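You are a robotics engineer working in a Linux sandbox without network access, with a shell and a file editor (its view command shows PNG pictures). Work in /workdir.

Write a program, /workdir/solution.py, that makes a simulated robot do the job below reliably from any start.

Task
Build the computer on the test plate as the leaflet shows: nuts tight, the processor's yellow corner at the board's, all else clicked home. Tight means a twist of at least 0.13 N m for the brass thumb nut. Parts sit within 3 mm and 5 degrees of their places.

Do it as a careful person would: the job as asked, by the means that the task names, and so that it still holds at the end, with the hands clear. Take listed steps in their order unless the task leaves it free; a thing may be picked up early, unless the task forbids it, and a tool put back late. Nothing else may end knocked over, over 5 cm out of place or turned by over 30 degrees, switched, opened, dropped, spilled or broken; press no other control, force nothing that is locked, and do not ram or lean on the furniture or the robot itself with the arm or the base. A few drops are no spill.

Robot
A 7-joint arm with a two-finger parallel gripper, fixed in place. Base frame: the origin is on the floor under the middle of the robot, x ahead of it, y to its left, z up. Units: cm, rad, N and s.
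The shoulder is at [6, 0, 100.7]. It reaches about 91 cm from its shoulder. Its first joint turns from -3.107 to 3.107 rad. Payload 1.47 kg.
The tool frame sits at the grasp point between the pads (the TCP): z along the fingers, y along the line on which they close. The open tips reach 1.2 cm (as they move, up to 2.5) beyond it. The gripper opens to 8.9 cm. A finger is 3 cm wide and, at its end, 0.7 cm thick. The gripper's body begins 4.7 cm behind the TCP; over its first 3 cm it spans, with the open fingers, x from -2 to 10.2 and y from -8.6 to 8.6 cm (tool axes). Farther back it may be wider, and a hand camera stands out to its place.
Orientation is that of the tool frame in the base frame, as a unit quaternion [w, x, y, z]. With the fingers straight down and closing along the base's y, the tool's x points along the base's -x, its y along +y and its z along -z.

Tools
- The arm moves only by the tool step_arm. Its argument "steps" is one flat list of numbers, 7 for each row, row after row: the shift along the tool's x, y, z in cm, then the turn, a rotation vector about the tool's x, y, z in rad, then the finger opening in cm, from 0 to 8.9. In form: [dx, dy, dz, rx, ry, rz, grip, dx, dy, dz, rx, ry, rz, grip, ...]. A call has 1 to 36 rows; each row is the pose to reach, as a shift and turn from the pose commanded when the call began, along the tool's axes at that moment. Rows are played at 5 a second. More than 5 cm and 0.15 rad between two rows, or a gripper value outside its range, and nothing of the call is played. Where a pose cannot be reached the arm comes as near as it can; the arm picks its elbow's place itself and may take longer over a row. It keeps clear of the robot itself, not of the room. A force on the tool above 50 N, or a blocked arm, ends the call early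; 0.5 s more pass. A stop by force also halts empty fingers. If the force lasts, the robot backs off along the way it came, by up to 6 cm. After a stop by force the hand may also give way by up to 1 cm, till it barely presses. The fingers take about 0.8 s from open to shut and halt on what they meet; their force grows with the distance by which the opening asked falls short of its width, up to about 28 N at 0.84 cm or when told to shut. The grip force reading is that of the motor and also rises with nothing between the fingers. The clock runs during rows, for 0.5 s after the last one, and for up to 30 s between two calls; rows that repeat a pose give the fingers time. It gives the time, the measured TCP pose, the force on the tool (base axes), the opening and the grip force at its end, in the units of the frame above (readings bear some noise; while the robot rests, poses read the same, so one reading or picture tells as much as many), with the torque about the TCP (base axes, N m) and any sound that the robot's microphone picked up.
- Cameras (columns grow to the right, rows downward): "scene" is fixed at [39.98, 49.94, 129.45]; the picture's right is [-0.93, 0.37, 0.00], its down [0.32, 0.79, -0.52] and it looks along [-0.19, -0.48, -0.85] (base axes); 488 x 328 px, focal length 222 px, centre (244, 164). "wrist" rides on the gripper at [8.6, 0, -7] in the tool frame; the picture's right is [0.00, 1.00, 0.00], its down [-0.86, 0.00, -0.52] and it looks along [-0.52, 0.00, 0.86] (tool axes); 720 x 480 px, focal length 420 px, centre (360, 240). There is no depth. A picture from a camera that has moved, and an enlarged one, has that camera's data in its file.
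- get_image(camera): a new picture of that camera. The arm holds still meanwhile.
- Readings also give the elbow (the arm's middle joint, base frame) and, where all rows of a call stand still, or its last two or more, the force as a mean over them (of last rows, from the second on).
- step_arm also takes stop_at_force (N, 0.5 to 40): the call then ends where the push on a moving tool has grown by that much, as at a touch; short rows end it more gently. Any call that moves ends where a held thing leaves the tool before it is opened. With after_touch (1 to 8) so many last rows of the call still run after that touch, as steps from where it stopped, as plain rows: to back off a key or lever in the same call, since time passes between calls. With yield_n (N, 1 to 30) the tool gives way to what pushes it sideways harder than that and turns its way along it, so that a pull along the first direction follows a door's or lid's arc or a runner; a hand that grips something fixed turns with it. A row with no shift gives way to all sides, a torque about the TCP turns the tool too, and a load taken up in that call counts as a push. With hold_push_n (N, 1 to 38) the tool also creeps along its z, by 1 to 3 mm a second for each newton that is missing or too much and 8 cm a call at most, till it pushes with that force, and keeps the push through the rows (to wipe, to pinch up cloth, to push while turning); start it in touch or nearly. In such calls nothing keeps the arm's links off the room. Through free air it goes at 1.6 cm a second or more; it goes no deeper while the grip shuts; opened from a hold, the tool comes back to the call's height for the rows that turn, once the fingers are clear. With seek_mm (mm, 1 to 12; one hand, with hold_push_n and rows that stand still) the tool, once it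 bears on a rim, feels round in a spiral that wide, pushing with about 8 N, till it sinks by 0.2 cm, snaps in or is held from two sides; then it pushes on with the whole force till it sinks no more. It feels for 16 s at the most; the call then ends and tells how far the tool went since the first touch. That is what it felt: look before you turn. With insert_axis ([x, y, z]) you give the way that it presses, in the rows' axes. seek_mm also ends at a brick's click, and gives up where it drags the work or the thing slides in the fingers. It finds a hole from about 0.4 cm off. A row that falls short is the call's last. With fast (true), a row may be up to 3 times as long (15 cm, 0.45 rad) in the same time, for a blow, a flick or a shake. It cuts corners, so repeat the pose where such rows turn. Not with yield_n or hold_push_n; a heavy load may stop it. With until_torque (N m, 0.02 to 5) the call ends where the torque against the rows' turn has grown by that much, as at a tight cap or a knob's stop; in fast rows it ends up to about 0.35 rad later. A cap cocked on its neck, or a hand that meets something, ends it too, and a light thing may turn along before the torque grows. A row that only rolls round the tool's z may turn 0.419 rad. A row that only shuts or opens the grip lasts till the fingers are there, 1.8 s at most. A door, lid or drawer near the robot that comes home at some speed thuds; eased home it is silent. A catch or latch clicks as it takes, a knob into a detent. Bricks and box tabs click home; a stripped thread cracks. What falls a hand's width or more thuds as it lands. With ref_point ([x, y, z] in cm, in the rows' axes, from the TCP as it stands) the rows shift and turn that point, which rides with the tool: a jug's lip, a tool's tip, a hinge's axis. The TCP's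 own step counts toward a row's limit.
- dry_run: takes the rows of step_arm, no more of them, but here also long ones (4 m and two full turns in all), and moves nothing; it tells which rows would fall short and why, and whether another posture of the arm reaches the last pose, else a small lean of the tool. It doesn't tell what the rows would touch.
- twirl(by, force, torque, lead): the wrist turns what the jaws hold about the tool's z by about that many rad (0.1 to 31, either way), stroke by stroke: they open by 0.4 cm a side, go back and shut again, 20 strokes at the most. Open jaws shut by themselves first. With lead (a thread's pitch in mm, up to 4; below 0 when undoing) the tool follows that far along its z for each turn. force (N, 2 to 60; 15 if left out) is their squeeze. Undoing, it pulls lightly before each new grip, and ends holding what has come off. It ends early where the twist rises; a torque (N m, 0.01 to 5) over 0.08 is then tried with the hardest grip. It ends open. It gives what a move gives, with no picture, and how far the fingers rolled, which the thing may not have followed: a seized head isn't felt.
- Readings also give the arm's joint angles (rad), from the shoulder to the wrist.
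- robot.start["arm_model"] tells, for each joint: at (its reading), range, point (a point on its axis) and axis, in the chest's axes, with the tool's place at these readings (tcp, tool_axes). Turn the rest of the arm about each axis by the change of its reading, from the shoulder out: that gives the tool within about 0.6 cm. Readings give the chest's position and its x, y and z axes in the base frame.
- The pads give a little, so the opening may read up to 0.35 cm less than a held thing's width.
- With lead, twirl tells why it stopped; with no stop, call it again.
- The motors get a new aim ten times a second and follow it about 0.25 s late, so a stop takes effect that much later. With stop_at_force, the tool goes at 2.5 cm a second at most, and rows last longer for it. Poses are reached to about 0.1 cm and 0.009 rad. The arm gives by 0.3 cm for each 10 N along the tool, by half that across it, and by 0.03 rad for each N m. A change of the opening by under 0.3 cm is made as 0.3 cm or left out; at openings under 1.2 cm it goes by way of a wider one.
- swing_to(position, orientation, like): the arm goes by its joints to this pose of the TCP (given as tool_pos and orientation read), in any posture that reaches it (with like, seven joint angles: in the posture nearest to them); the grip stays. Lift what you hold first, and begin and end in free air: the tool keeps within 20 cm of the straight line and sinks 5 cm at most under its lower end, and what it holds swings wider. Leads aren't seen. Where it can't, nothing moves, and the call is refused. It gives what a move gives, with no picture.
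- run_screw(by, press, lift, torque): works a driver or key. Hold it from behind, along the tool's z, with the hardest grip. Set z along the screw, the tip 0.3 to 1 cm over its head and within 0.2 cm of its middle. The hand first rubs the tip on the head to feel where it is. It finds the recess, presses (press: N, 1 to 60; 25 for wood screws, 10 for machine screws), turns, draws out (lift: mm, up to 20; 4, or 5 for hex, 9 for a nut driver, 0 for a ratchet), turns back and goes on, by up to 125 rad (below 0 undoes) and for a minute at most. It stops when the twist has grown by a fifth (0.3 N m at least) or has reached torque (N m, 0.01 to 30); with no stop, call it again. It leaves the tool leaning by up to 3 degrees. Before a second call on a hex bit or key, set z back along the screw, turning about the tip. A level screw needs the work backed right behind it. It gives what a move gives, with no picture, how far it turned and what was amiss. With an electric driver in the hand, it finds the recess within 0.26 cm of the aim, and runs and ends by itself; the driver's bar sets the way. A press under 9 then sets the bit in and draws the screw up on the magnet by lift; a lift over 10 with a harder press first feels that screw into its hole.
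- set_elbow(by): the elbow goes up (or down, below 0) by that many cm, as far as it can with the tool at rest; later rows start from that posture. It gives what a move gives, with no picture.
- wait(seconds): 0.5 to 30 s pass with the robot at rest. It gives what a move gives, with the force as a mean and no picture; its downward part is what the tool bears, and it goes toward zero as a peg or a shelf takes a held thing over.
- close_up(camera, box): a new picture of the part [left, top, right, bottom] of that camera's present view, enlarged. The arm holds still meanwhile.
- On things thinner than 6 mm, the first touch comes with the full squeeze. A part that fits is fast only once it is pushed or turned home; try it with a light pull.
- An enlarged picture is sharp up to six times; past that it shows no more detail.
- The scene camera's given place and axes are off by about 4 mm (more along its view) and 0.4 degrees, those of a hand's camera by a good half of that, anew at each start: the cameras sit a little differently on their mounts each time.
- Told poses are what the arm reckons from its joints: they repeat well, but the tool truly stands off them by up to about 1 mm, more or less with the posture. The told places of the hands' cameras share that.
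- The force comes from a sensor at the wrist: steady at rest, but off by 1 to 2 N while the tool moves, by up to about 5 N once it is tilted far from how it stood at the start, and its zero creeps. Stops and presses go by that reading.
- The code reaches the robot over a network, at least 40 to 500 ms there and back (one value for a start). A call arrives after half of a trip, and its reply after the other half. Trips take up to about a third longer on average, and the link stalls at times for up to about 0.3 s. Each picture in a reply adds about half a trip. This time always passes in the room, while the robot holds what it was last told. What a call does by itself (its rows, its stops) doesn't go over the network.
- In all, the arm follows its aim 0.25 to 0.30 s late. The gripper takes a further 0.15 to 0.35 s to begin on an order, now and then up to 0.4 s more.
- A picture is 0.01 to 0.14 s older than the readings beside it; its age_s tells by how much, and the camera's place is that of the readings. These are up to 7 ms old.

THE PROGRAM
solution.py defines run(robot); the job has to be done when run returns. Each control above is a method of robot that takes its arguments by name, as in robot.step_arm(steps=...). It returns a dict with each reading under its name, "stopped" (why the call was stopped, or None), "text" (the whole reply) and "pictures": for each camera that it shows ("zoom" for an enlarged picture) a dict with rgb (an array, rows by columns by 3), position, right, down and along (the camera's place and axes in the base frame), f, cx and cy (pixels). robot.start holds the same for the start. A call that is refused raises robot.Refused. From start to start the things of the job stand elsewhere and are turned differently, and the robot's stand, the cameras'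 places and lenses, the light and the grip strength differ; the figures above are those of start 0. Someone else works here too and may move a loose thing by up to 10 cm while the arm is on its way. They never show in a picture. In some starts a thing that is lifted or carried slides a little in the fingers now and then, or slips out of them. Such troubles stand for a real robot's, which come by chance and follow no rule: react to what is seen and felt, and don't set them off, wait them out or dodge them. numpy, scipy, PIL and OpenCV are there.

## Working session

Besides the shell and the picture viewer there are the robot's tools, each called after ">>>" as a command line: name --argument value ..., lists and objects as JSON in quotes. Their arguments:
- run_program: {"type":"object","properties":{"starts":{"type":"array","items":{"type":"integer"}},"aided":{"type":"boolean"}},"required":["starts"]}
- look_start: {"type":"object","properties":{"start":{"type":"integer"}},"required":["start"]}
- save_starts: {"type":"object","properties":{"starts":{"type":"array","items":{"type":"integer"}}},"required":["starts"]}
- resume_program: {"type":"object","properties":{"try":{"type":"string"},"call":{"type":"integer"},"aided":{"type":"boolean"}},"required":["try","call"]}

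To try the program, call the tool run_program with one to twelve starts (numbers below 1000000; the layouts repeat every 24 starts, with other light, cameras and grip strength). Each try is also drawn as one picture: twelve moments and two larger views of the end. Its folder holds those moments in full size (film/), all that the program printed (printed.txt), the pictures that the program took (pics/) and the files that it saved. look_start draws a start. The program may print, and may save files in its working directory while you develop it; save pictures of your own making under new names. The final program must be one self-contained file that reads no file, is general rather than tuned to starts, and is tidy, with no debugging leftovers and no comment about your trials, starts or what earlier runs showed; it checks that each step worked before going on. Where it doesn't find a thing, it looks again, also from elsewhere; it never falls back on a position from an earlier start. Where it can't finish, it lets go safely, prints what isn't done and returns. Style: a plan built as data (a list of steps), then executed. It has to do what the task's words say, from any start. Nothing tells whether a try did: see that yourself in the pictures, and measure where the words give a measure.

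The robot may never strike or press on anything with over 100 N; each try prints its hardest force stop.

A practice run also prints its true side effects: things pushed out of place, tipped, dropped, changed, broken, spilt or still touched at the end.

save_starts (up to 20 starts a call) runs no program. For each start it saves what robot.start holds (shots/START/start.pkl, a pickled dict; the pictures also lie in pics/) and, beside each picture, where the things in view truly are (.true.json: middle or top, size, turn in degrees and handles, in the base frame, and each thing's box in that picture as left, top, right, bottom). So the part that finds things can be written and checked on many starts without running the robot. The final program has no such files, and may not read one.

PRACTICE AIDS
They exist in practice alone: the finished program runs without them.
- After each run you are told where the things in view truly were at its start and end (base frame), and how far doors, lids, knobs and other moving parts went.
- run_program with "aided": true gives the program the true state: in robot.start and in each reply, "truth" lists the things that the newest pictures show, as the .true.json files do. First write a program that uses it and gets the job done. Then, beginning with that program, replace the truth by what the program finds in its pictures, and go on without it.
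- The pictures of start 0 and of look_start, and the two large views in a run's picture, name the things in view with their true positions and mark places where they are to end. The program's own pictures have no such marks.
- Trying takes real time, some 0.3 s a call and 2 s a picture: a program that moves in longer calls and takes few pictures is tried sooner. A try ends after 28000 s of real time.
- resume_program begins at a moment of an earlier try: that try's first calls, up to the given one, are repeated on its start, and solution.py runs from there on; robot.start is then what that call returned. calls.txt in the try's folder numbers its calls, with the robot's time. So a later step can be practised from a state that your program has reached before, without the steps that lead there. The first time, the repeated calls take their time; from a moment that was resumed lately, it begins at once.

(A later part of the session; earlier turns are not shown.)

View /workdir/view/m_scene0.png

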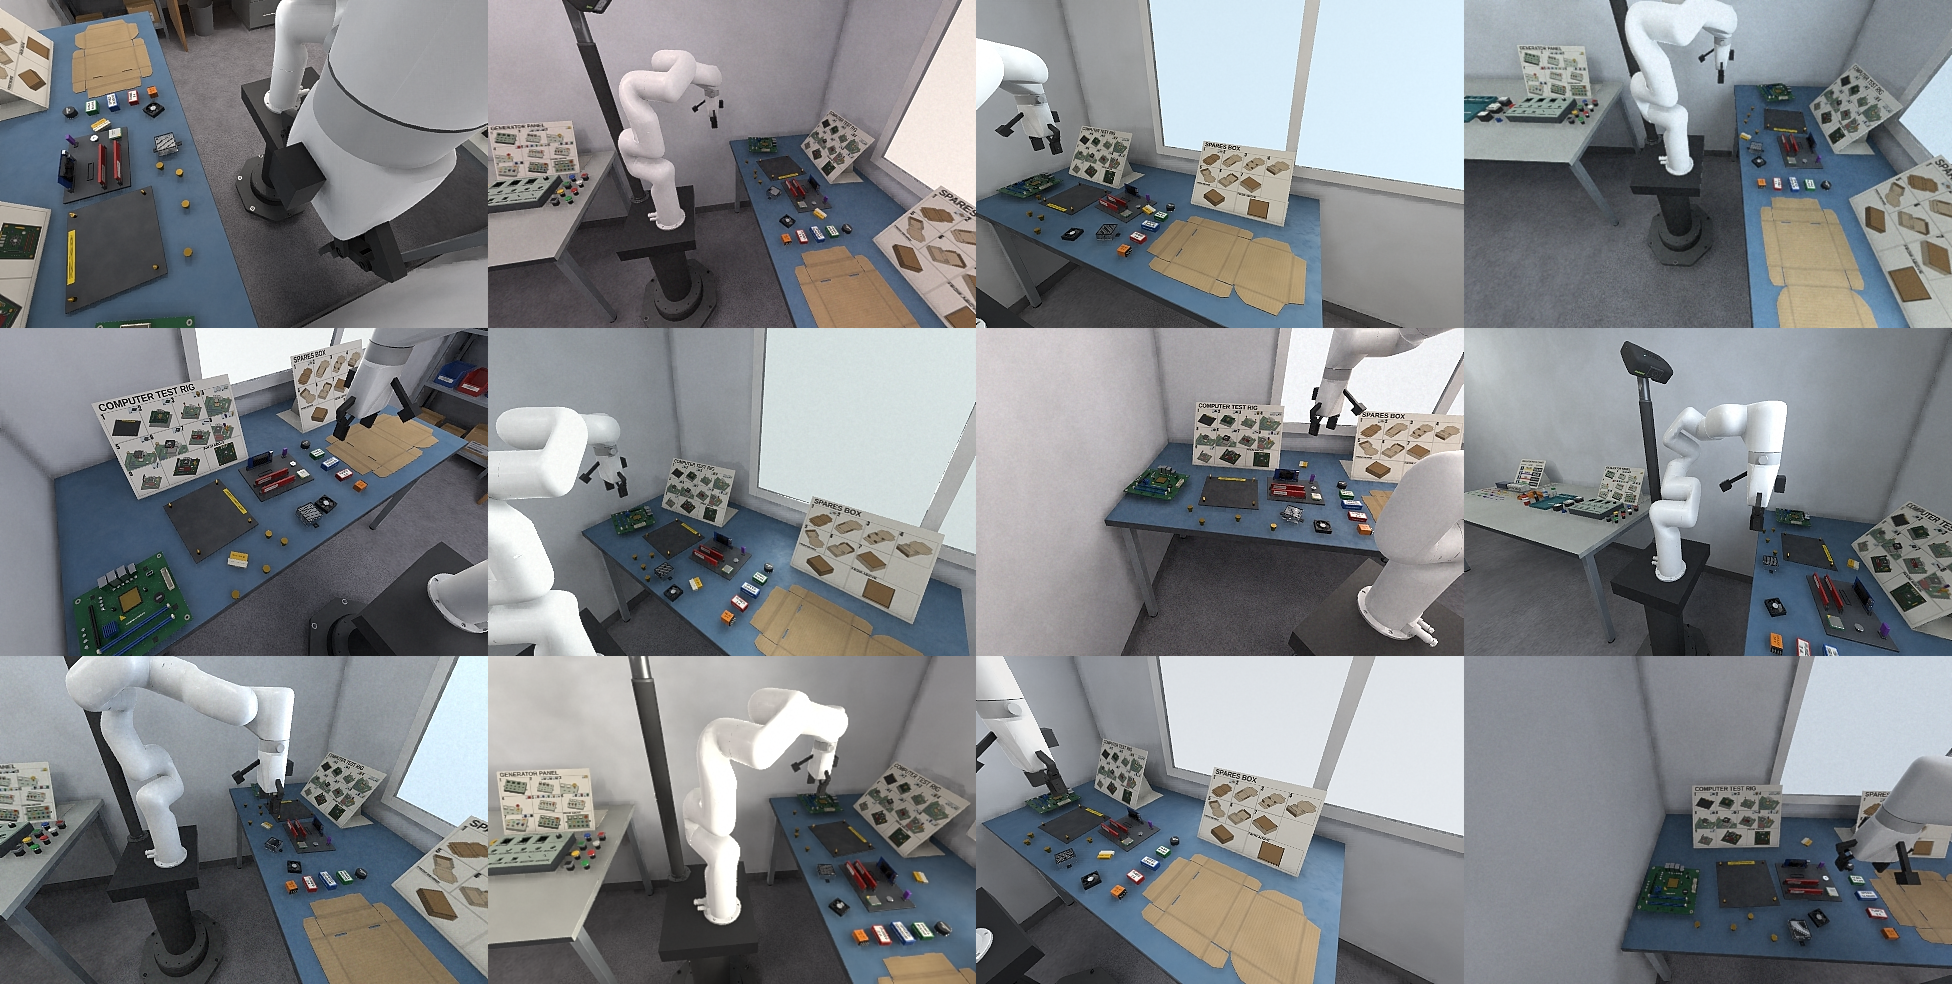

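View /workdir/view/m_wrist0.png

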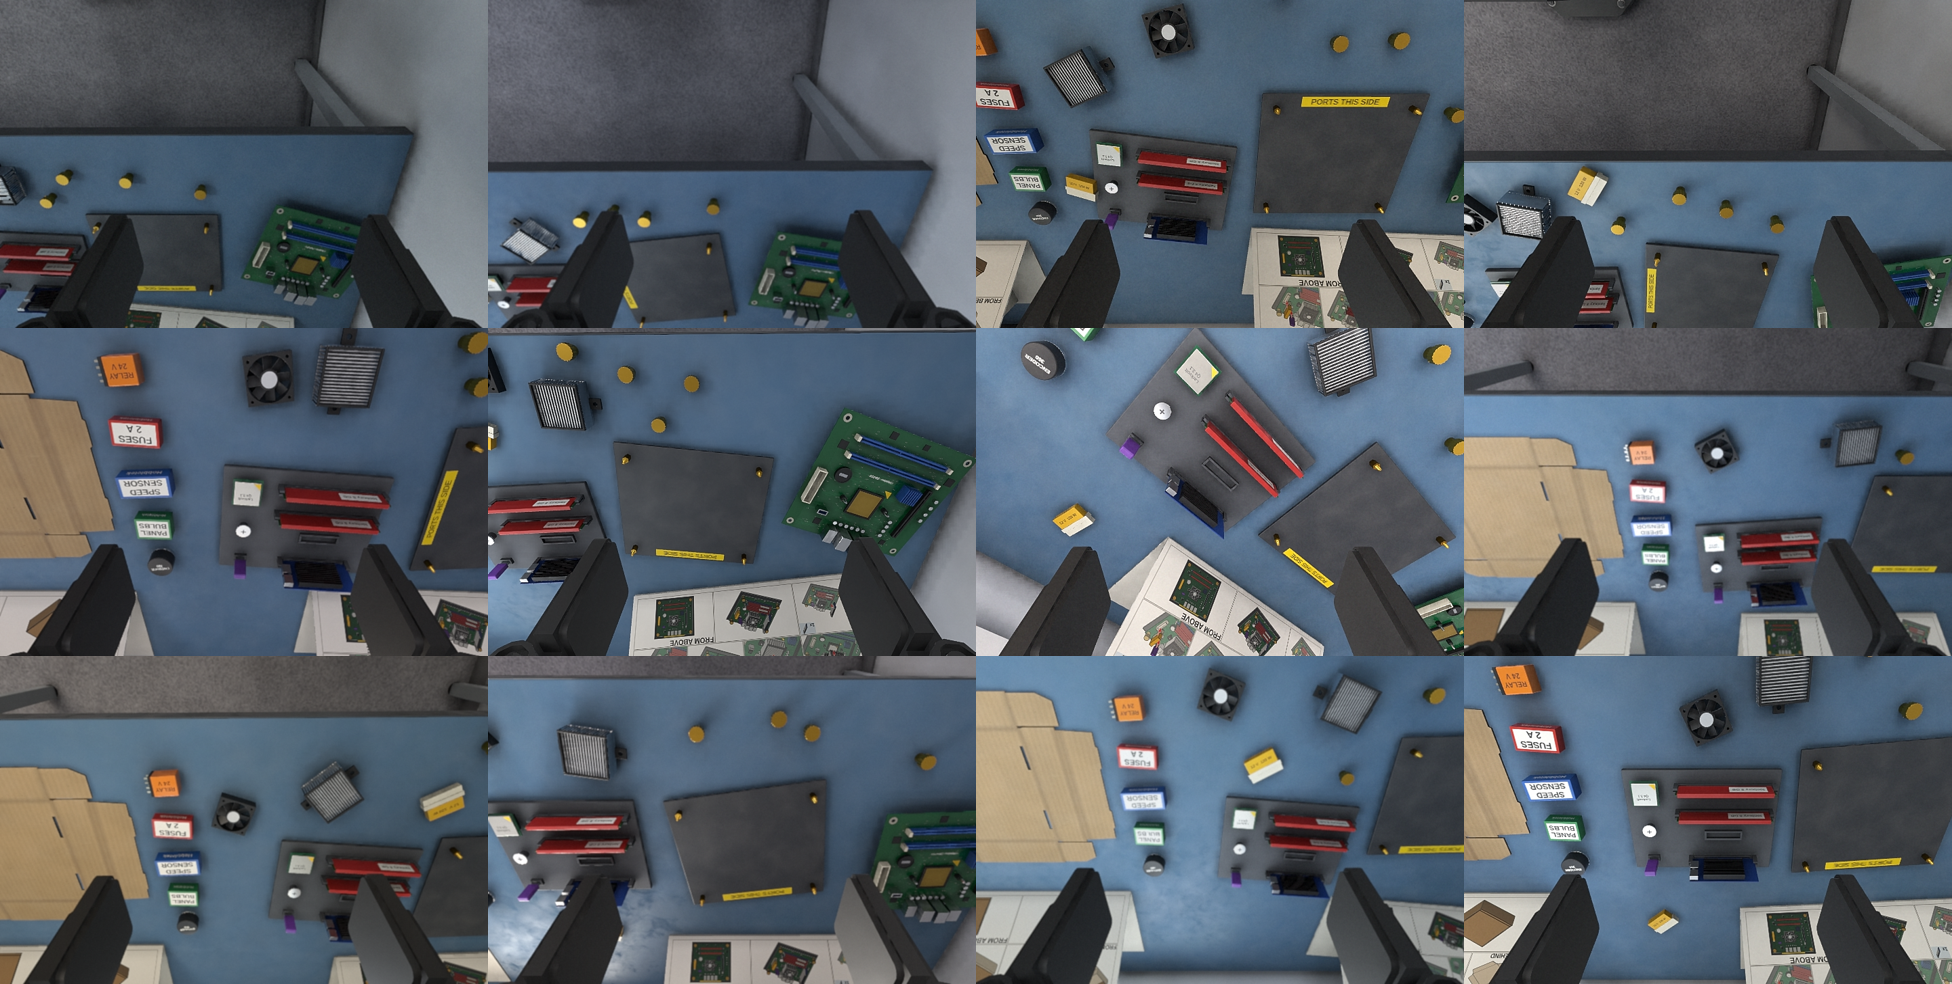

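View /workdir/view/m_wrist1.png

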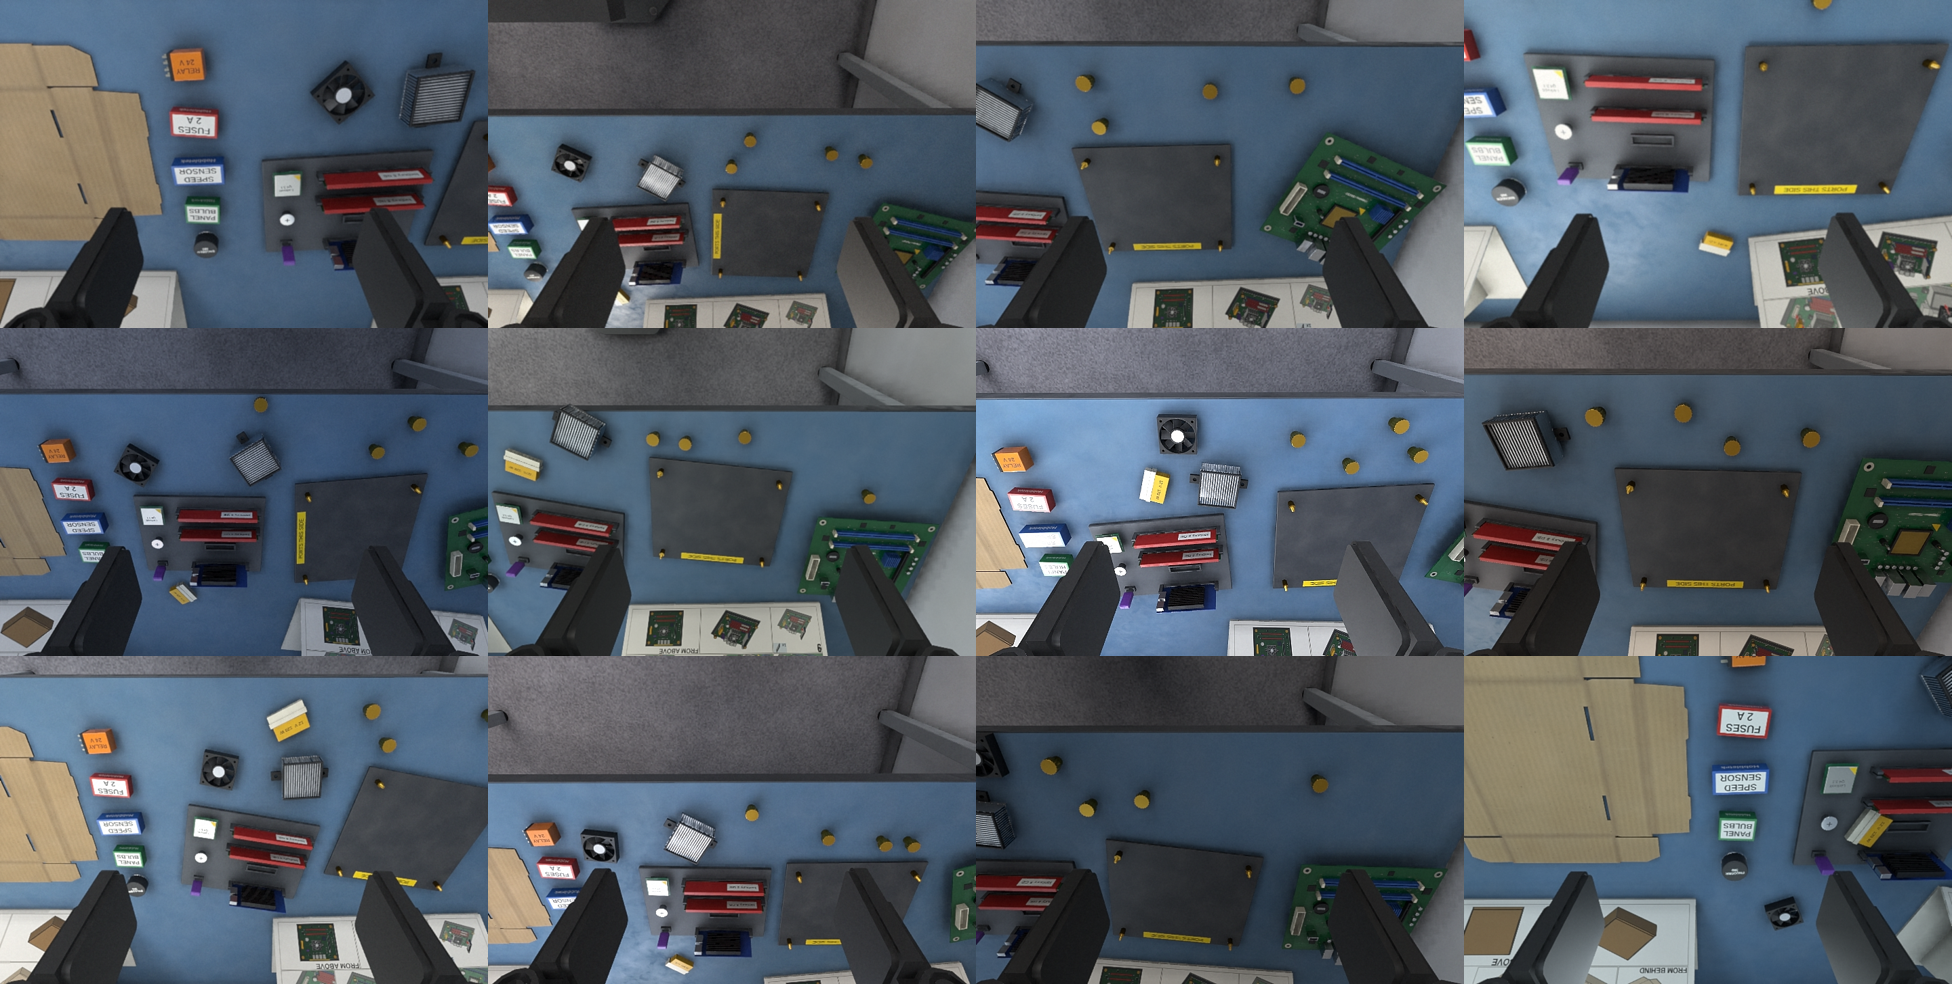

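```bash
cd /workdir && python3 -c "
import json,pickle,collections
A=collections.defaultdict(list)
for i in range(24):
    T={}
    for c in ['scene','wrist']:
        for t in json.load(open(f'/workdir/shots/{i}/pics/000_{c}.true.json'))['things']:
            T[(t['name'],tuple(t['centre']))]=t
    for t in T.values(): A[t['name']].append((i,t))
for n,L in A.items():
    print(n, L[0][1]['size'], set(k for i,t in L for k in t))
    if n in('brass thumb nut',):
        import numpy as np
        c=np.array([t['centre'] for i,t in L]); print(c.min(0),c.max(0), set(t['tilt'] for i,t in L)); continue
    if n in('red memory module','coin cell','purple licence dongle','blue graphics card'):
        print(set(t['tilt'] for i,t in L), set(t['centre'][2] for i,t in L), len(L)); continue
    print('; '.join('%d:%.0f,%.0f,%.1f y%d t%d'%(i,*t['centre'],t['yaw'],t['tilt']) for i,t in L))
"
```

```text
test plate [23.0, 21.0, 3.0] {'box', 'size', 'name', 'tilt', 'yaw', 'centre', 'foot_top_z'}
0:64,28,75.5 y-91 t0; 1:69,28,75.5 y-173 t0; 2:59,33,75.5 y90 t0; 3:61,36,75.5 y173 t0; 4:59,39,75.5 y-177 t0; 5:59,27,75.5 y-97 t0; 6:67,-1,75.5 y-133 t0; 7:62,32,75.5 y-90 t0; 8:68,26,75.5 y2 t0; 9:64,33,75.5 y-82 t0; 10:51,30,75.5 y-89 t0; 11:50,36,75.5 y-85 t0; 12:59,26,75.5 y-88 t0; 13:55,44,75.5 y177 t0; 14:58,26,75.5 y-88 t0; 15:55,40,75.5 y-90 t0; 16:64,22,75.5 y-175 t0; 17:48,33,75.5 y-96 t0; 18:67,34,75.5 y-87 t0; 19:66,24,75.5 y-91 t0; 20:53,43,75.5 y-101 t0; 21:68,34,75.5 y-89 t0; 22:61,33,75.5 y-98 t0; 23:54,42,75.5 y99 t0
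motherboard [21.0, 19.0, 3.2] {'box', 'size', 'name', 'tilt', 'yaw', 'centre', 'foot_top_z'}
0:62,56,78.1 y-108 t0; 1:65,55,78.1 y-102 t0; 2:56,62,78.1 y-87 t0; 3:60,66,78.1 y-77 t0; 4:45,65,78.1 y-88 t0; 5:55,55,78.1 y-110 t0; 6:87,22,78.1 y-143 t0; 7:58,64,78.1 y-89 t0; 8:63,52,78.1 y-96 t0; 9:65,62,78.1 y-88 t0; 10:56,58,78.1 y-94 t0; 11:45,66,78.1 y-92 t0; 12:54,52,78.1 y-91 t0; 13:56,71,78.1 y-105 t0; 14:57,56,78.1 y-114 t0; 15:53,72,78.1 y-111 t0; 16:64,49,78.1 y-72 t0; 17:56,60,78.1 y-94 t0; 18:67,61,78.1 y-103 t0; 19:62,52,78.1 y-93 t0; 20:49,70,78.1 y-78 t0; 21:63,61,78.1 y-70 t0; 22:62,61,78.1 y-92 t0; 23:56,68,78.1 y-90 t0
processor [3.8, 3.8, 0.4] {'box', 'size', 'name', 'tilt', 'yaw', 'centre', 'foot_top_z'}
0:61,-5,76.0 y-94 t0; 1:66,-4,76.0 y-90 t0; 2:57,-1,76.0 y-98 t0; 3:58,4,76.0 y-89 t0; 4:56,3,76.0 y-95 t0; 5:58,-7,76.0 y-87 t0; 6:43,-25,76.0 y-135 t0; 7:64,-4,76.0 y-85 t0; 8:60,-6,76.0 y-95 t0; 9:58,-3,76.0 y-89 t0; 10:54,-4,76.0 y-95 t0; 11:46,3,76.0 y-90 t0; 12:57,-8,76.0 y-86 t0; 13:50,11,76.0 y-87 t0; 14:58,-8,76.0 y-95 t0; 15:48,6,76.0 y-92 t0; 16:58,-12,76.0 y-91 t0; 17:46,-2,76.0 y-102 t0; 18:67,-4,76.0 y-84 t0; 19:62,-10,76.0 y-102 t0; 20:51,9,76.0 y-101 t0; 21:62,1,76.0 y-91 t0; 22:56,-2,76.0 y-92 t0; 23:50,7,76.0 y-89 t0
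brass thumb nut [1.9, 1.9, 2.1] {'box', 'size', 'name', 'tilt', 'yaw', 'centre', 'foot_top_z'}
[29.   1.3 75. ] [57.6 60.5 75. ] {0}
coin cell [2.0, 2.0, 0.3] {'box', 'size', 'name', 'tilt', 'yaw', 'centre', 'foot_top_z'}
{0} {76.0} 21
heat sink [8.6, 5.6, 3.0] {'box', 'size', 'name', 'tilt', 'yaw', 'centre', 'foot_top_z'}
0:47,5,75.5 y-1 t0; 1:56,7,75.5 y38 t0; 2:46,-3,75.5 y-68 t0; 3:42,12,75.5 y167 t0; 4:43,13,75.5 y178 t0; 5:42,12,75.5 y-94 t0; 6:42,-9,75.5 y-158 t0; 7:46,16,75.5 y-83 t0; 8:48,-3,75.5 y-49 t0; 9:48,11,75.5 y82 t0; 10:36,9,75.5 y70 t0; 11:32,20,75.5 y-175 t0; 12:45,7,75.5 y-173 t0; 13:40,25,75.5 y-124 t0; 14:42,7,75.5 y-36 t0; 15:33,19,75.5 y-64 t0; 16:48,4,75.5 y-147 t0; 17:32,13,75.5 y-122 t0; 18:56,13,75.5 y-97 t0; 19:51,4,75.5 y-85 t0; 20:42,24,75.5 y-86 t0; 21:53,7,75.5 y59 t0; 22:46,8,75.5 y173 t0; 23:39,17,75.5 y45 t0
processor fan [5.0, 5.0, 1.5] {'box', 'size', 'name', 'tilt', 'yaw', 'centre', 'foot_top_z'}
0:48,-12,74.7 y123 t0; 1:56,-11,74.7 y-60 t0; 2:41,9,74.7 y13 t0; 3:43,3,74.7 y125 t0; 4:43,5,74.7 y8 t0; 5:38,2,74.7 y-1 t0; 6:32,-13,74.7 y-136 t0; 7:47,-4,74.7 y-152 t0; 8:52,-16,74.7 y71 t0; 9:46,-4,74.7 y121 t0; 10:36,-8,74.7 y-21 t0; 11:36,12,74.7 y114 t0; 12:45,-3,74.7 y46 t0; 13:37,11,74.7 y-31 t0; 14:43,-3,74.7 y-143 t0; 15:35,5,74.7 y-78 t0; 16:50,-14,74.7 y55 t0; 17:79,2,74.7 y124 t0; 18:49,8,74.7 y89 t0; 19:50,-8,74.7 y-177 t0; 20:42,12,74.7 y-12 t0; 21:55,-7,74.7 y82 t0; 22:37,10,74.7 y0 t0; 23:74,4,74.7 y115 t0
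red memory module [13.3, 0.6, 3.2] {'box', 'size', 'name', 'tilt', 'yaw', 'centre', 'foot_top_z'}
{0} {76.4} 48
yellow power module [1.2, 5.2, 3.6] {'box', 'size', 'name', 'tilt', 'yaw', 'centre', 'foot_top_z'}
0:65,-11,74.9 y-94 t96; 1:72,-10,74.9 y-63 t91; 2:64,-7,75.0 y-98 t89; 3:38,21,74.6 y56 t90; 4:42,39,74.6 y137 t90; 5:46,-2,74.6 y156 t90; 6:64,-44,74.6 y32 t90; 7:80,28,74.6 y-23 t90; 8:50,13,74.6 y-151 t90; 9:83,6,74.6 y-18 t90; 10:45,-1,74.6 y29 t90; 11:74,3,74.6 y43 t90; 12:36,22,74.6 y5 t90; 13:73,11,74.6 y-68 t90; 14:51,-8,74.6 y92 t90; 15:75,26,74.6 y-21 t90; 16:79,-10,74.6 y121 t90; 17:38,2,74.6 y155 t90; 18:57,4,74.6 y-107 t90; 19:86,-3,74.6 y-51 t90; 20:34,21,74.6 y-154 t90; 21:86,2,74.6 y-41 t90; 22:41,-8,74.6 y97 t90; 23:57,13,75.4 y-111 t90
purple licence dongle [1.7, 0.9, 4.2] {'box', 'size', 'name', 'tilt', 'yaw', 'centre', 'foot_top_z'}
{0} {76.9} 21
blue graphics card [1.0, 10.0, 5.8] {'box', 'size', 'name', 'tilt', 'yaw', 'centre', 'foot_top_z'}
{0, 1} {77.7} 24
parts holder [22.0, 17.0, 2.6] {'box', 'size', 'name', 'tilt', 'yaw', 'centre', 'foot_top_z'}
2:64,6,75.3 y-98 t0; 6:52,-23,75.3 y-135 t0; 9:63,5,75.3 y-89 t0; 11:52,11,75.3 y-90 t0; 15:54,14,75.3 y-92 t0; 16:64,-5,75.3 y-91 t0; 18:71,4,75.3 y-84 t0; 19:69,-4,75.3 y-102 t0; 21:68,9,75.3 y-91 t0
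fuse pack [5.5, 3.0, 1.8] {'box', 'size', 'name', 'tilt', 'yaw', 'centre', 'foot_top_z'}
4:49,-10,74.9 y-94 t0; 7:54,-15,74.9 y-94 t0; 8:54,-25,74.9 y-94 t0; 12:49,-20,74.9 y-94 t0; 15:44,-5,74.9 y-94 t0; 23:44,-5,74.9 y-94 t0
sensor pack [6.6, 3.0, 2.2] {'box', 'size', 'name', 'tilt', 'yaw', 'centre', 'foot_top_z'}
6:32,-32,75.1 y-133 t0; 7:60,-15,75.1 y-88 t0; 8:60,-25,75.1 y-88 t0; 12:56,-20,75.1 y-88 t0; 15:50,-5,75.1 y-88 t0; 23:50,-5,75.1 y-88 t0
relay [3.6, 2.8, 2.2] {'box', 'size', 'name', 'tilt', 'yaw', 'centre', 'foot_top_z'}
7:47,-15,75.1 y-87 t0; 8:47,-25,75.1 y-87 t0; 10:37,-20,75.1 y-87 t0; 12:42,-20,75.1 y-87 t0; 20:37,-5,75.1 y-87 t0Traceback (most recent call last):
  File "<string>", line 11, in <module>
    print(n, L[0][1]['size'], set(k for i,t in L for k in t))
             ~~~~~~~^^^^^^^^
KeyError: 'size'
```

```bash
mkdir -p /workdir/dev && cd /workdir && cat > dev/base0.py <<'EOF'
import numpy as np, os, sys, pickle, json, time
from scipy.spatial.transform import Rotation as Rot
np.set_printoptions(precision=3, suppress=True, linewidth=160)
def qR(q): return Rot.from_quat([q[1],q[2],q[3],q[0]]).as_matrix()
def Rq(R):
    q=Rot.from_matrix(R).as_quat(); return [float(q[3]),float(q[0]),float(q[1]),float(q[2])]
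def Rz(a): return Rot.from_rotvec([0,0,a]).as_matrix()
def Ry(a): return Rot.from_rotvec([0,a,0]).as_matrix()
def Rx(a): return Rot.from_rotvec([a,0,0]).as_matrix()
DOWN=np.diag([-1.,1,-1])
class Arm:
    def __init__(s,robot):
        s.r=robot; s.last=robot.start; s.grip=8.9; s.sync()
    def sync(s):
        s.p=np.array(s.last['tool_pos'],float); s.R=qR(s.last['orientation'])
    def move(s,p,R=None,grip=None,step=4.0,turn=0.14,hold=0,**kw):
        p=np.array(p,float); R=s.R if R is None else R
        if grip is not None: s.grip=grip
        while True:
            d=s.R.T@(p-s.p); w=Rot.from_matrix(s.R.T@R).as_rotvec()
            n=int(max(1,np.ceil(np.linalg.norm(d)/step),np.ceil(np.linalg.norm(w)/turn)))
            m=min(n,34)
            rows=[]
            for i in range(1,m+1): rows+=list(d*i/n)+list(w*i/n)+[s.grip]
            if m==n: rows+=rows[-7:]*hold
            s.last=s.r.step_arm(steps=[float(x) for x in rows],**kw)
            if s.last['stopped']:
                print('stopped',s.last['stopped']); s.sync(); return s.last
            s.p=s.p+s.R@d*m/n; s.R=s.R@Rot.from_rotvec(w*m/n).as_matrix()
            if m==n: return s.last
    def look(s,target,dist,yaw=0.,elev=np.pi/2,grip=None):
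        a=np.arcsin(0.517)
        R=Rz(yaw)@Ry(a-(np.pi/2-elev))@DOWN
        along=R@np.array([-0.517,0,0.856])
        cam=np.array(target)-along*dist
        s.move(cam-R@np.array([8.6,0,-7]),R,grip=grip)
        return s.r.get_image(camera='wrist')
EOF
cat > dev/e1.py <<'EOF'
def run(robot):
    print(os.getcwd(), sys.version, os.listdir('.'))
    print([x for x in dir(robot)])
    A=Arm(robot)
    print(robot.start.get('truth'))
    r=A.look([88,38,88],38,yaw=0,elev=0.6)
    print(r['text']); print(A.last['text']); print(A.last.keys(), A.last['pictures'].keys(), r.keys())
    for box in [[120,60,360,220],[360,60,600,220],[120,200,360,360],[360,200,600,360]]:
        r=robot.close_up(camera='wrist',box=box)
    print(r['text'], {k:(v if k!='rgb' else v.shape) for k,v in r['pictures']['zoom'].items()})
    r=A.look([62.5,56,77],30,yaw=0,elev=1.3)
    print(r['text']); print(r.get('truth'))
    robot.close_up(camera='wrist',box=[120,80,600,400])
EOF
cat dev/base0.py dev/e1.py > solution.py
```

```text
(no output)
```

>>> run_program --starts '[0]' --aided true

```text
start 0: the program ran to its end; ended at 7 s after 9 calls; force stops 0; side effects: none; picture: runs/004_start0/film.png
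truly, at the start (base frame, cm): test plate middle [64.4, 27.6, 75.5], turned -91.0 degrees; motherboard middle [62.5, 56.0, 78.1], turned -108.0 degrees; processor middle [60.8, -4.6, 76.0], turned -94.0 degrees; brass thumb nut middle [46.4, 25.4, 75.0], turned -112.0 degrees; brass thumb nut middle [48.7, 36.8, 75.0], turned 104.0 degrees; brass thumb nut middle [45.7, 15.8, 75.0], turned 26.0 degrees; brass thumb nut middle [50.3, 11.6, 75.0], turned -136.0 degrees; coin cell middle [66.8, -5.0, 76.0], turned -94.0 degrees; heat sink middle [47.2, 4.8, 75.5], turned -1.0 degrees; processor fan middle [48.3, -11.8, 74.7], turned 123.0 degrees; red memory module middle [60.8, 6.4, 76.4], turned -94.0 degrees; red memory module middle [64.8, 6.1, 76.4], turned -94.0 degrees; yellow power module middle [65.1, -10.7, 74.9], turned -94.0 degrees; purple licence dongle middle [72.5, -5.4, 76.9], turned -94.0 degrees; blue graphics card middle [72.8, 5.6, 77.7], turned 176.0 degrees
truly, at the end (base frame, cm): test plate middle [64.4, 27.6, 75.5], turned -91.0 degrees; motherboard middle [62.5, 56.0, 78.1], turned -108.0 degrees; processor middle [60.8, -4.6, 76.0], turned -94.0 degrees; brass thumb nut middle [46.4, 25.4, 75.0], turned -112.0 degrees; brass thumb nut middle [48.7, 36.8, 75.0], turned 104.0 degrees; brass thumb nut middle [45.7, 15.8, 75.0], turned 26.0 degrees; brass thumb nut middle [50.3, 11.6, 75.0], turned -136.0 degrees; coin cell middle [66.8, -5.0, 76.0], turned -94.0 degrees; heat sink middle [47.2, 4.8, 75.5], turned -1.0 degrees; processor fan middle [48.3, -11.8, 74.7], turned 123.0 degrees; red memory module middle [60.8, 6.4, 76.4], turned -94.0 degrees; red memory module middle [64.8, 6.1, 76.4], turned -94.0 degrees; yellow power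 module middle [65.1, -10.7, 74.9], turned -94.0 degrees; purple licence dongle middle [72.5, -5.4, 76.9], turned -94.0 degrees; blue graphics card middle [72.8, 5.6, 77.7], turned 176.0 degrees; leaflet middle [91.5, 32.9, 87.3], turned -99.0 degrees
truth', 'pictures'])
3.00 times; it has an f, cx and cy of its own {'position': array([ 56.62,  38.06, 109.48]), 'right': array([-0.005,  1.   ,  0.002]), 'down': array([0.564, 0.001, 0.826]), 'along': array([ 0.826,  0.005, -0.564]), 'f': 1260.4, 'cx': 0.0, 'cy': 120.0, 'age_s': 0.013, 'rgb': (480, 720, 3)}
taken
[{'name': 'test plate', 'centre': [64.4, 27.6, 75.5], 'size': [23.0, 21.0, 3.0], 'yaw': -91.0, 'tilt': 0, 'foot_top_z': [74.0, 77.0]}, {'name': 'motherboard', 'centre': [62.5, 56.0, 78.1], 'size': [21.0, 19.0, 3.2], 'yaw': -108.0, 'tilt': 0, 'foot_top_z': [76.5, 79.7]}, {'name': 'processor', 'centre': [60.8, -4.6, 76.0], 'size': [3.8, 3.8, 0.4], 'yaw': -94.0, 'tilt': 0, 'foot_top_z': [75.8, 76.2]}, {'name': 'brass thumb nut', 'centre': [46.4, 25.4, 75.0], 'size': [1.9, 1.9, 2.1], 'yaw': -112.0, 'tilt': 0, 'foot_top_z': [74.0, 76.1]}, {'name': 'brass thumb nut', 'centre': [48.7, 36.8, 75.0], 'size': [1.9, 1.9, 2.1], 'yaw': 104.0, 'tilt': 0, 'foot_top_z': [74.0, 76.1]}, {'name': 'brass thumb nut', 'centre': [45.7, 15.8, 75.0], 'size': [1.9, 1.9, 2.1], 'yaw': 26.0, 'tilt': 0, 'foot_top_z': [74.0, 76.1]}, {'name': 'brass thumb nut', 'centre': [50.3, 11.6, 75.0], 'size': [1.9, 1.9, 2.1], 'yaw': -136.0, 'tilt': 0, 'foot_top_z': [74.0, 76.1]}, {'name': 'coin cell', 'centre': [66.8, -5.0, 76.0], 'size': [2.0, 2.0, 0.3], 'yaw': -94.0, 'tilt': 0, 'foot_top_z': [75.8, 76.1]}, {'name': 'heat sink', 'centre': [47.2, 4.8, 75.5], 'size': [8.6, 5.6, 3.0], 'yaw': -1.0, 'tilt': 0, 'foot_top_z': [74.0, 77.0]}, {'name': 'processor fan',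 'centre': [48.3, -11.8, 74.7], 'size': [5.0, 5.0, 1.5], 'yaw': 123.0, 'tilt': 0, 'foot_top_z': [74.0, 75.5]}, {'name': 'red memory module', 'centre': [60.8, 6.4, 76.4], 'size': [13.3, 0.6, 3.2], 'yaw': -94.0, 'tilt': 0, 'foot_top_z': [74.8, 78.0]}, {'name': 'red memory module', 'centre': [64.8, 6.1, 76.4], 'size': [13.3, 0.6, 3.2], 'yaw': -94.0, 'tilt': 0, 'foot_top_z': [74.8, 78.0]}, {'name': 'yellow power module', 'centre': [65.1, -10.7, 74.9], 'size': [1.2, 5.2, 3.6], 'yaw': -94.0, 'tilt': 96, 'foot_top_z': [74.0, 75.9]}, {'name': 'purple licence dongle', 'centre': [72.5, -5.4, 76.9], 'size': [1.7, 0.9, 4.2], 'yaw': -94.0, 'tilt': 0, 'foot_top_z': [74.8, 79.0]}, {'name': 'blue graphics card', 'centre': [72.8, 5.6, 77.7], 'size': [1.0, 10.0, 5.8], 'yaw': 176.0, 'tilt': 1, 'foot_top_z': [74.8, 80.6]}, {'name': 'leaflet', 'centre': [91.5, 32.9, 87.3], 'size': [42.0, 19.3, 26.5], 'yaw': -99.0, 'tilt': 0, 'foot_top_z': [74.0, 100.5]}]
```

```bash
cd /workdir && ls -R runs/004_start0 && cut -c1-600 runs/004_start0/printed.txt; cat runs/004_start0/calls.txt | cut -c1-300
```

```text
runs/004_start0:
calls.txt
film
film.png
pics
printed.txt
solution.py

runs/004_start0/film:
00_0s.png
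01_0s.png
02_0s.png
03_6s.png
04_6s.png
05_6s.png
06_6s.png
07_6s.png
08_6s.png
09_7s.png
10_7s.png
11_7s.png

runs/004_start0/pics:
000_scene.json
000_scene.png
000_wrist.json
000_wrist.png
002_wrist.json
002_wrist.png
003_zoom.json
003_zoom.png
004_zoom.json
004_zoom.png
005_zoom.json
005_zoom.png
006_zoom.json
006_zoom.png
009_wrist.json
009_wrist.png
010_zoom.json
010_zoom.png
/workdir/runs/004_start0 3.13.15 (main, Aug  5 2026, 12:25:43) [GCC 15.3.0] ['.link', 'solution.py', 'printed.txt', 'pics']
['Refused', '__class__', '__delattr__', '__dict__', '__dir__', '__doc__', '__eq__', '__firstlineno__', '__format__', '__ge__', '__getattr__', '__getattribute__', '__getstate__', '__gt__', '__hash__', '__init__', '__init_subclass__', '__le__', '__lt__', '__module__', '__ne__', '__new__', '__reduce__', '__reduce_ex__', '__repr__', '__setattr__', '__sizeof__', '__static_attributes__', '__str__', '__subclasshook__', '__weakref__', '_answer', '_n', 'start']
[{'name': 'test plate', 'centre': [64.4, 27.6, 75.5], 'size': [23.0, 21.0, 3.0], 'yaw': -91.0, 'tilt': 0, 'foot_top_z': [74.0, 77.0]}, {'name': 'motherboard', 'centre': [62.5, 56.0, 78.1], 'size': [21.0, 19.0, 3.2], 'yaw': -108.0, 'tilt': 0, 'foot_top_z': [76.5, 79.7]}, {'name': 'processor', 'centre': [60.8, -4.6, 76.0], 'size': [3.8, 3.8, 0.4], 'yaw': -94.0, 'tilt': 0, 'foot_top_z': [75.8, 76.2]}, {'name': 'brass thumb nut', 'centre': [46.4, 25.4, 75.0], 'size': [1.9, 1.9, 2.1], 'yaw': -112.0, 'tilt': 0, 'foot_top_z': [74.0, 76.1]}, {'name': 'brass thumb nut', 'centre': [48.7, 36.8, 75.0], 's
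taken
time: 2.7
tool_pos: [67.35, 38.09, 106.64]
orientation: [0.211, -0.002, 0.977, 0.002]
ft_force: [-0.4, 0.7, -0.6]
wrist_torque: [-0.09, -0.07, -0.04]
finger_gap: 8.88
grasp_force: 0.0
joint angles: [0.724, 0.656, -0.176, 0.977, -0.138, 1.162, -2.508]
elbow: [23.09, 13.91, 120.8]
joints allow a turn about the tool's z of: [5.934, -0.524]
chest position: [-0.02, 0.01, 100.7]
chest axes: [[1.0, 0.0, 0.0], [0.0, 1.0, 0.0], [0.0, 0.0, 1.0]]
dict_keys(['stopped', 'text', 'time', 'tool_pos', 'orientation', 'ft_force', 'wrist_torque', 'finger_gap', 'grasp_force', 'joint angles', 'elbow', "joints allow a turn about the tool's z of", 'chest position', 'chest axes', 'truth', 'pictures']) dict_keys([]) dict_keys(['stopped', 'text', 'taken', 'truth', 'pictures'])
3.00 times; it has an f, cx and cy of its own {'position': array([ 56.62,  38.06, 109.48]), 'right': array([-0.005,  1.   ,  0.002]), 'down': array([0.564, 0.001, 0.826]), 'along': array([ 0.826,  0.005, -0.564]), 'f': 1260.4, 'cx': 0.0, 'cy': 120.0, 'age_s': 0.013, 'rgb': (480, 720, 3)}
taken
[{'name': 'test plate', 'centre': [64.4, 27.6, 75.5], 'size': [23.0, 21.0, 3.0], 'yaw': -91.0, 'tilt': 0, 'foot_top_z': [74.0, 77.0]}, {'name': 'motherboard', 'centre': [62.5, 56.0, 78.1], 'size': [21.0, 19.0, 3.2], 'yaw': -108.0, 'tilt': 0, 'foot_top_z': [76.5, 79.7]}, {'name': 'processor', 'centre': [60.8, -4.6, 76.0], 'size': [3.8, 3.8, 0.4], 'yaw': -94.0, 'tilt': 0, 'foot_top_z': [75.8, 76.2]}, {'name': 'brass thumb nut', 'centre': [46.4, 25.4, 75.0], 'size': [1.9, 1.9, 2.1], 'yaw': -112.0, 'tilt': 0, 'foot_top_z': [74.0, 76.1]}, {'name': 'brass thumb nut', 'centre': [48.7, 36.8, 75.0], 's
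1 2.7 s step_arm
2 2.9 s get_image
3 3.3 s close_up
4 3.8 s close_up
5 4.2 s close_up
6 4.5 s close_up
7 5.9 s step_arm
8 6.2 s get_image
9 6.5 s close_up
```

View /workdir/runs/004_start0/pics/002_wrist.png

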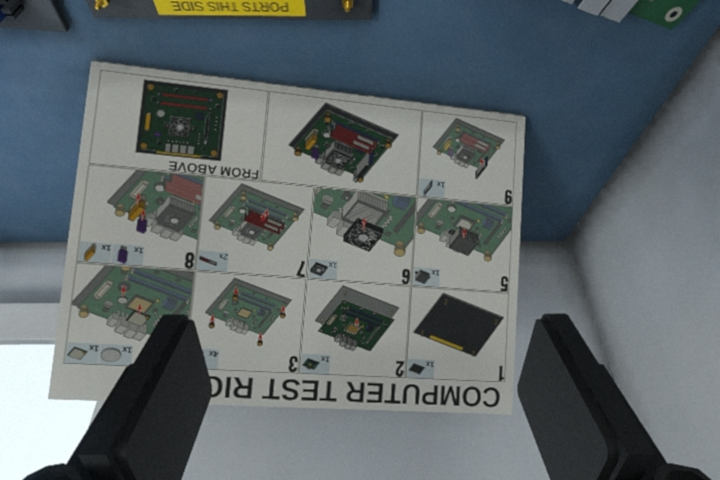

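View /workdir/runs/004_start0/pics/010_zoom.png

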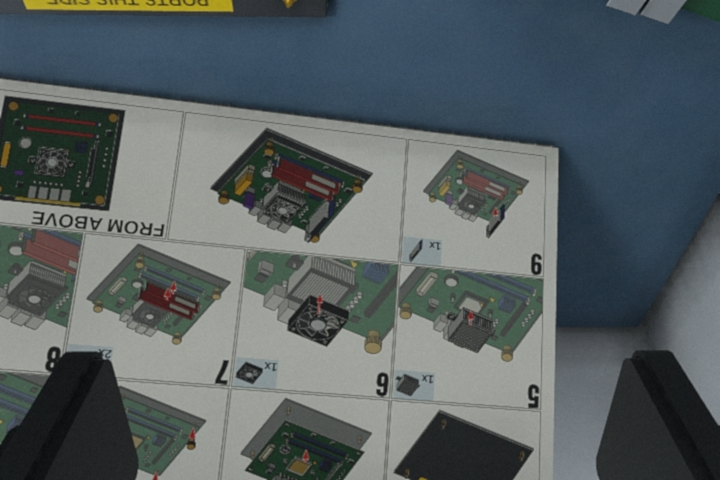

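View /workdir/runs/004_start0/film.png

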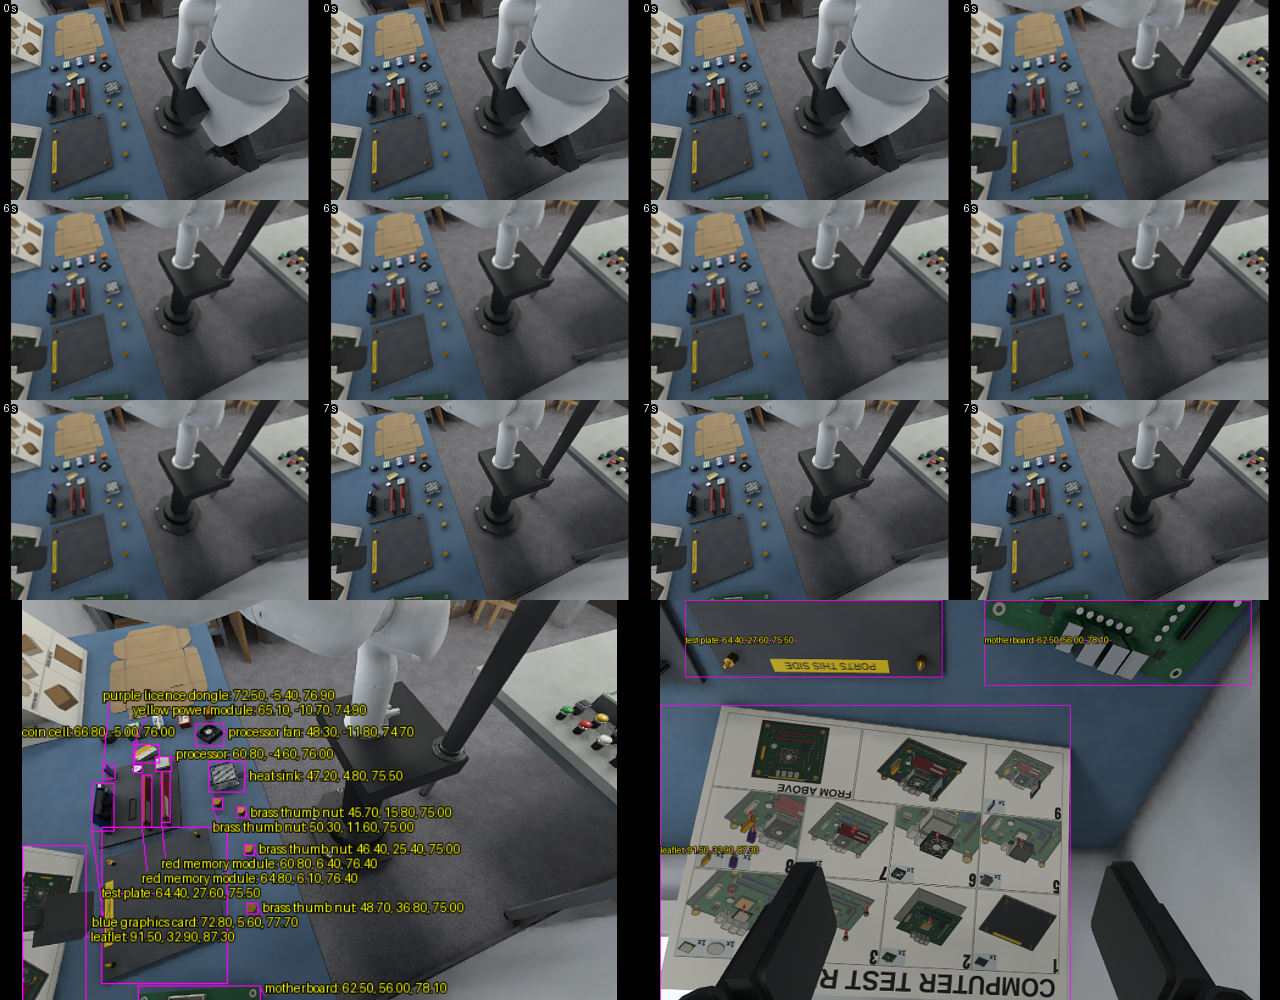

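```bash
cd /workdir && python3 -c "
from PIL import Image
ims=[Image.open(f'runs/004_start0/pics/00{i}_zoom.png') for i in (3,4,5,6)]
M=Image.new('RGB',(1440,960))
M.paste(ims[0],(0,0));M.paste(ims[1],(720,0));M.paste(ims[2],(0,420));M.paste(ims[3],(720,420))
M.rotate(180).save('view/leaf.png')
"; cat runs/004_start0/pics/009_wrist.json; cat runs/004_start0/pics/002_wrist.json
```

```text
{"position": [55.83, 41.15, 108.96], "right": [-0.0055, 1.0, -0.002], "down": [0.6599, 0.005, 0.7514], "along": [0.7514, 0.0028, -0.6599], "f": 420.1, "cx": 360.0, "cy": 240.0, "age_s": 0.034}{"position": [56.63, 38.06, 109.46], "right": [-0.0043, 1.0, 0.0021], "down": [0.5646, 0.0007, 0.8254], "along": [0.8254, 0.0047, -0.5646], "f": 420.1, "cx": 360.0, "cy": 240.0, "age_s": 0.02}
```

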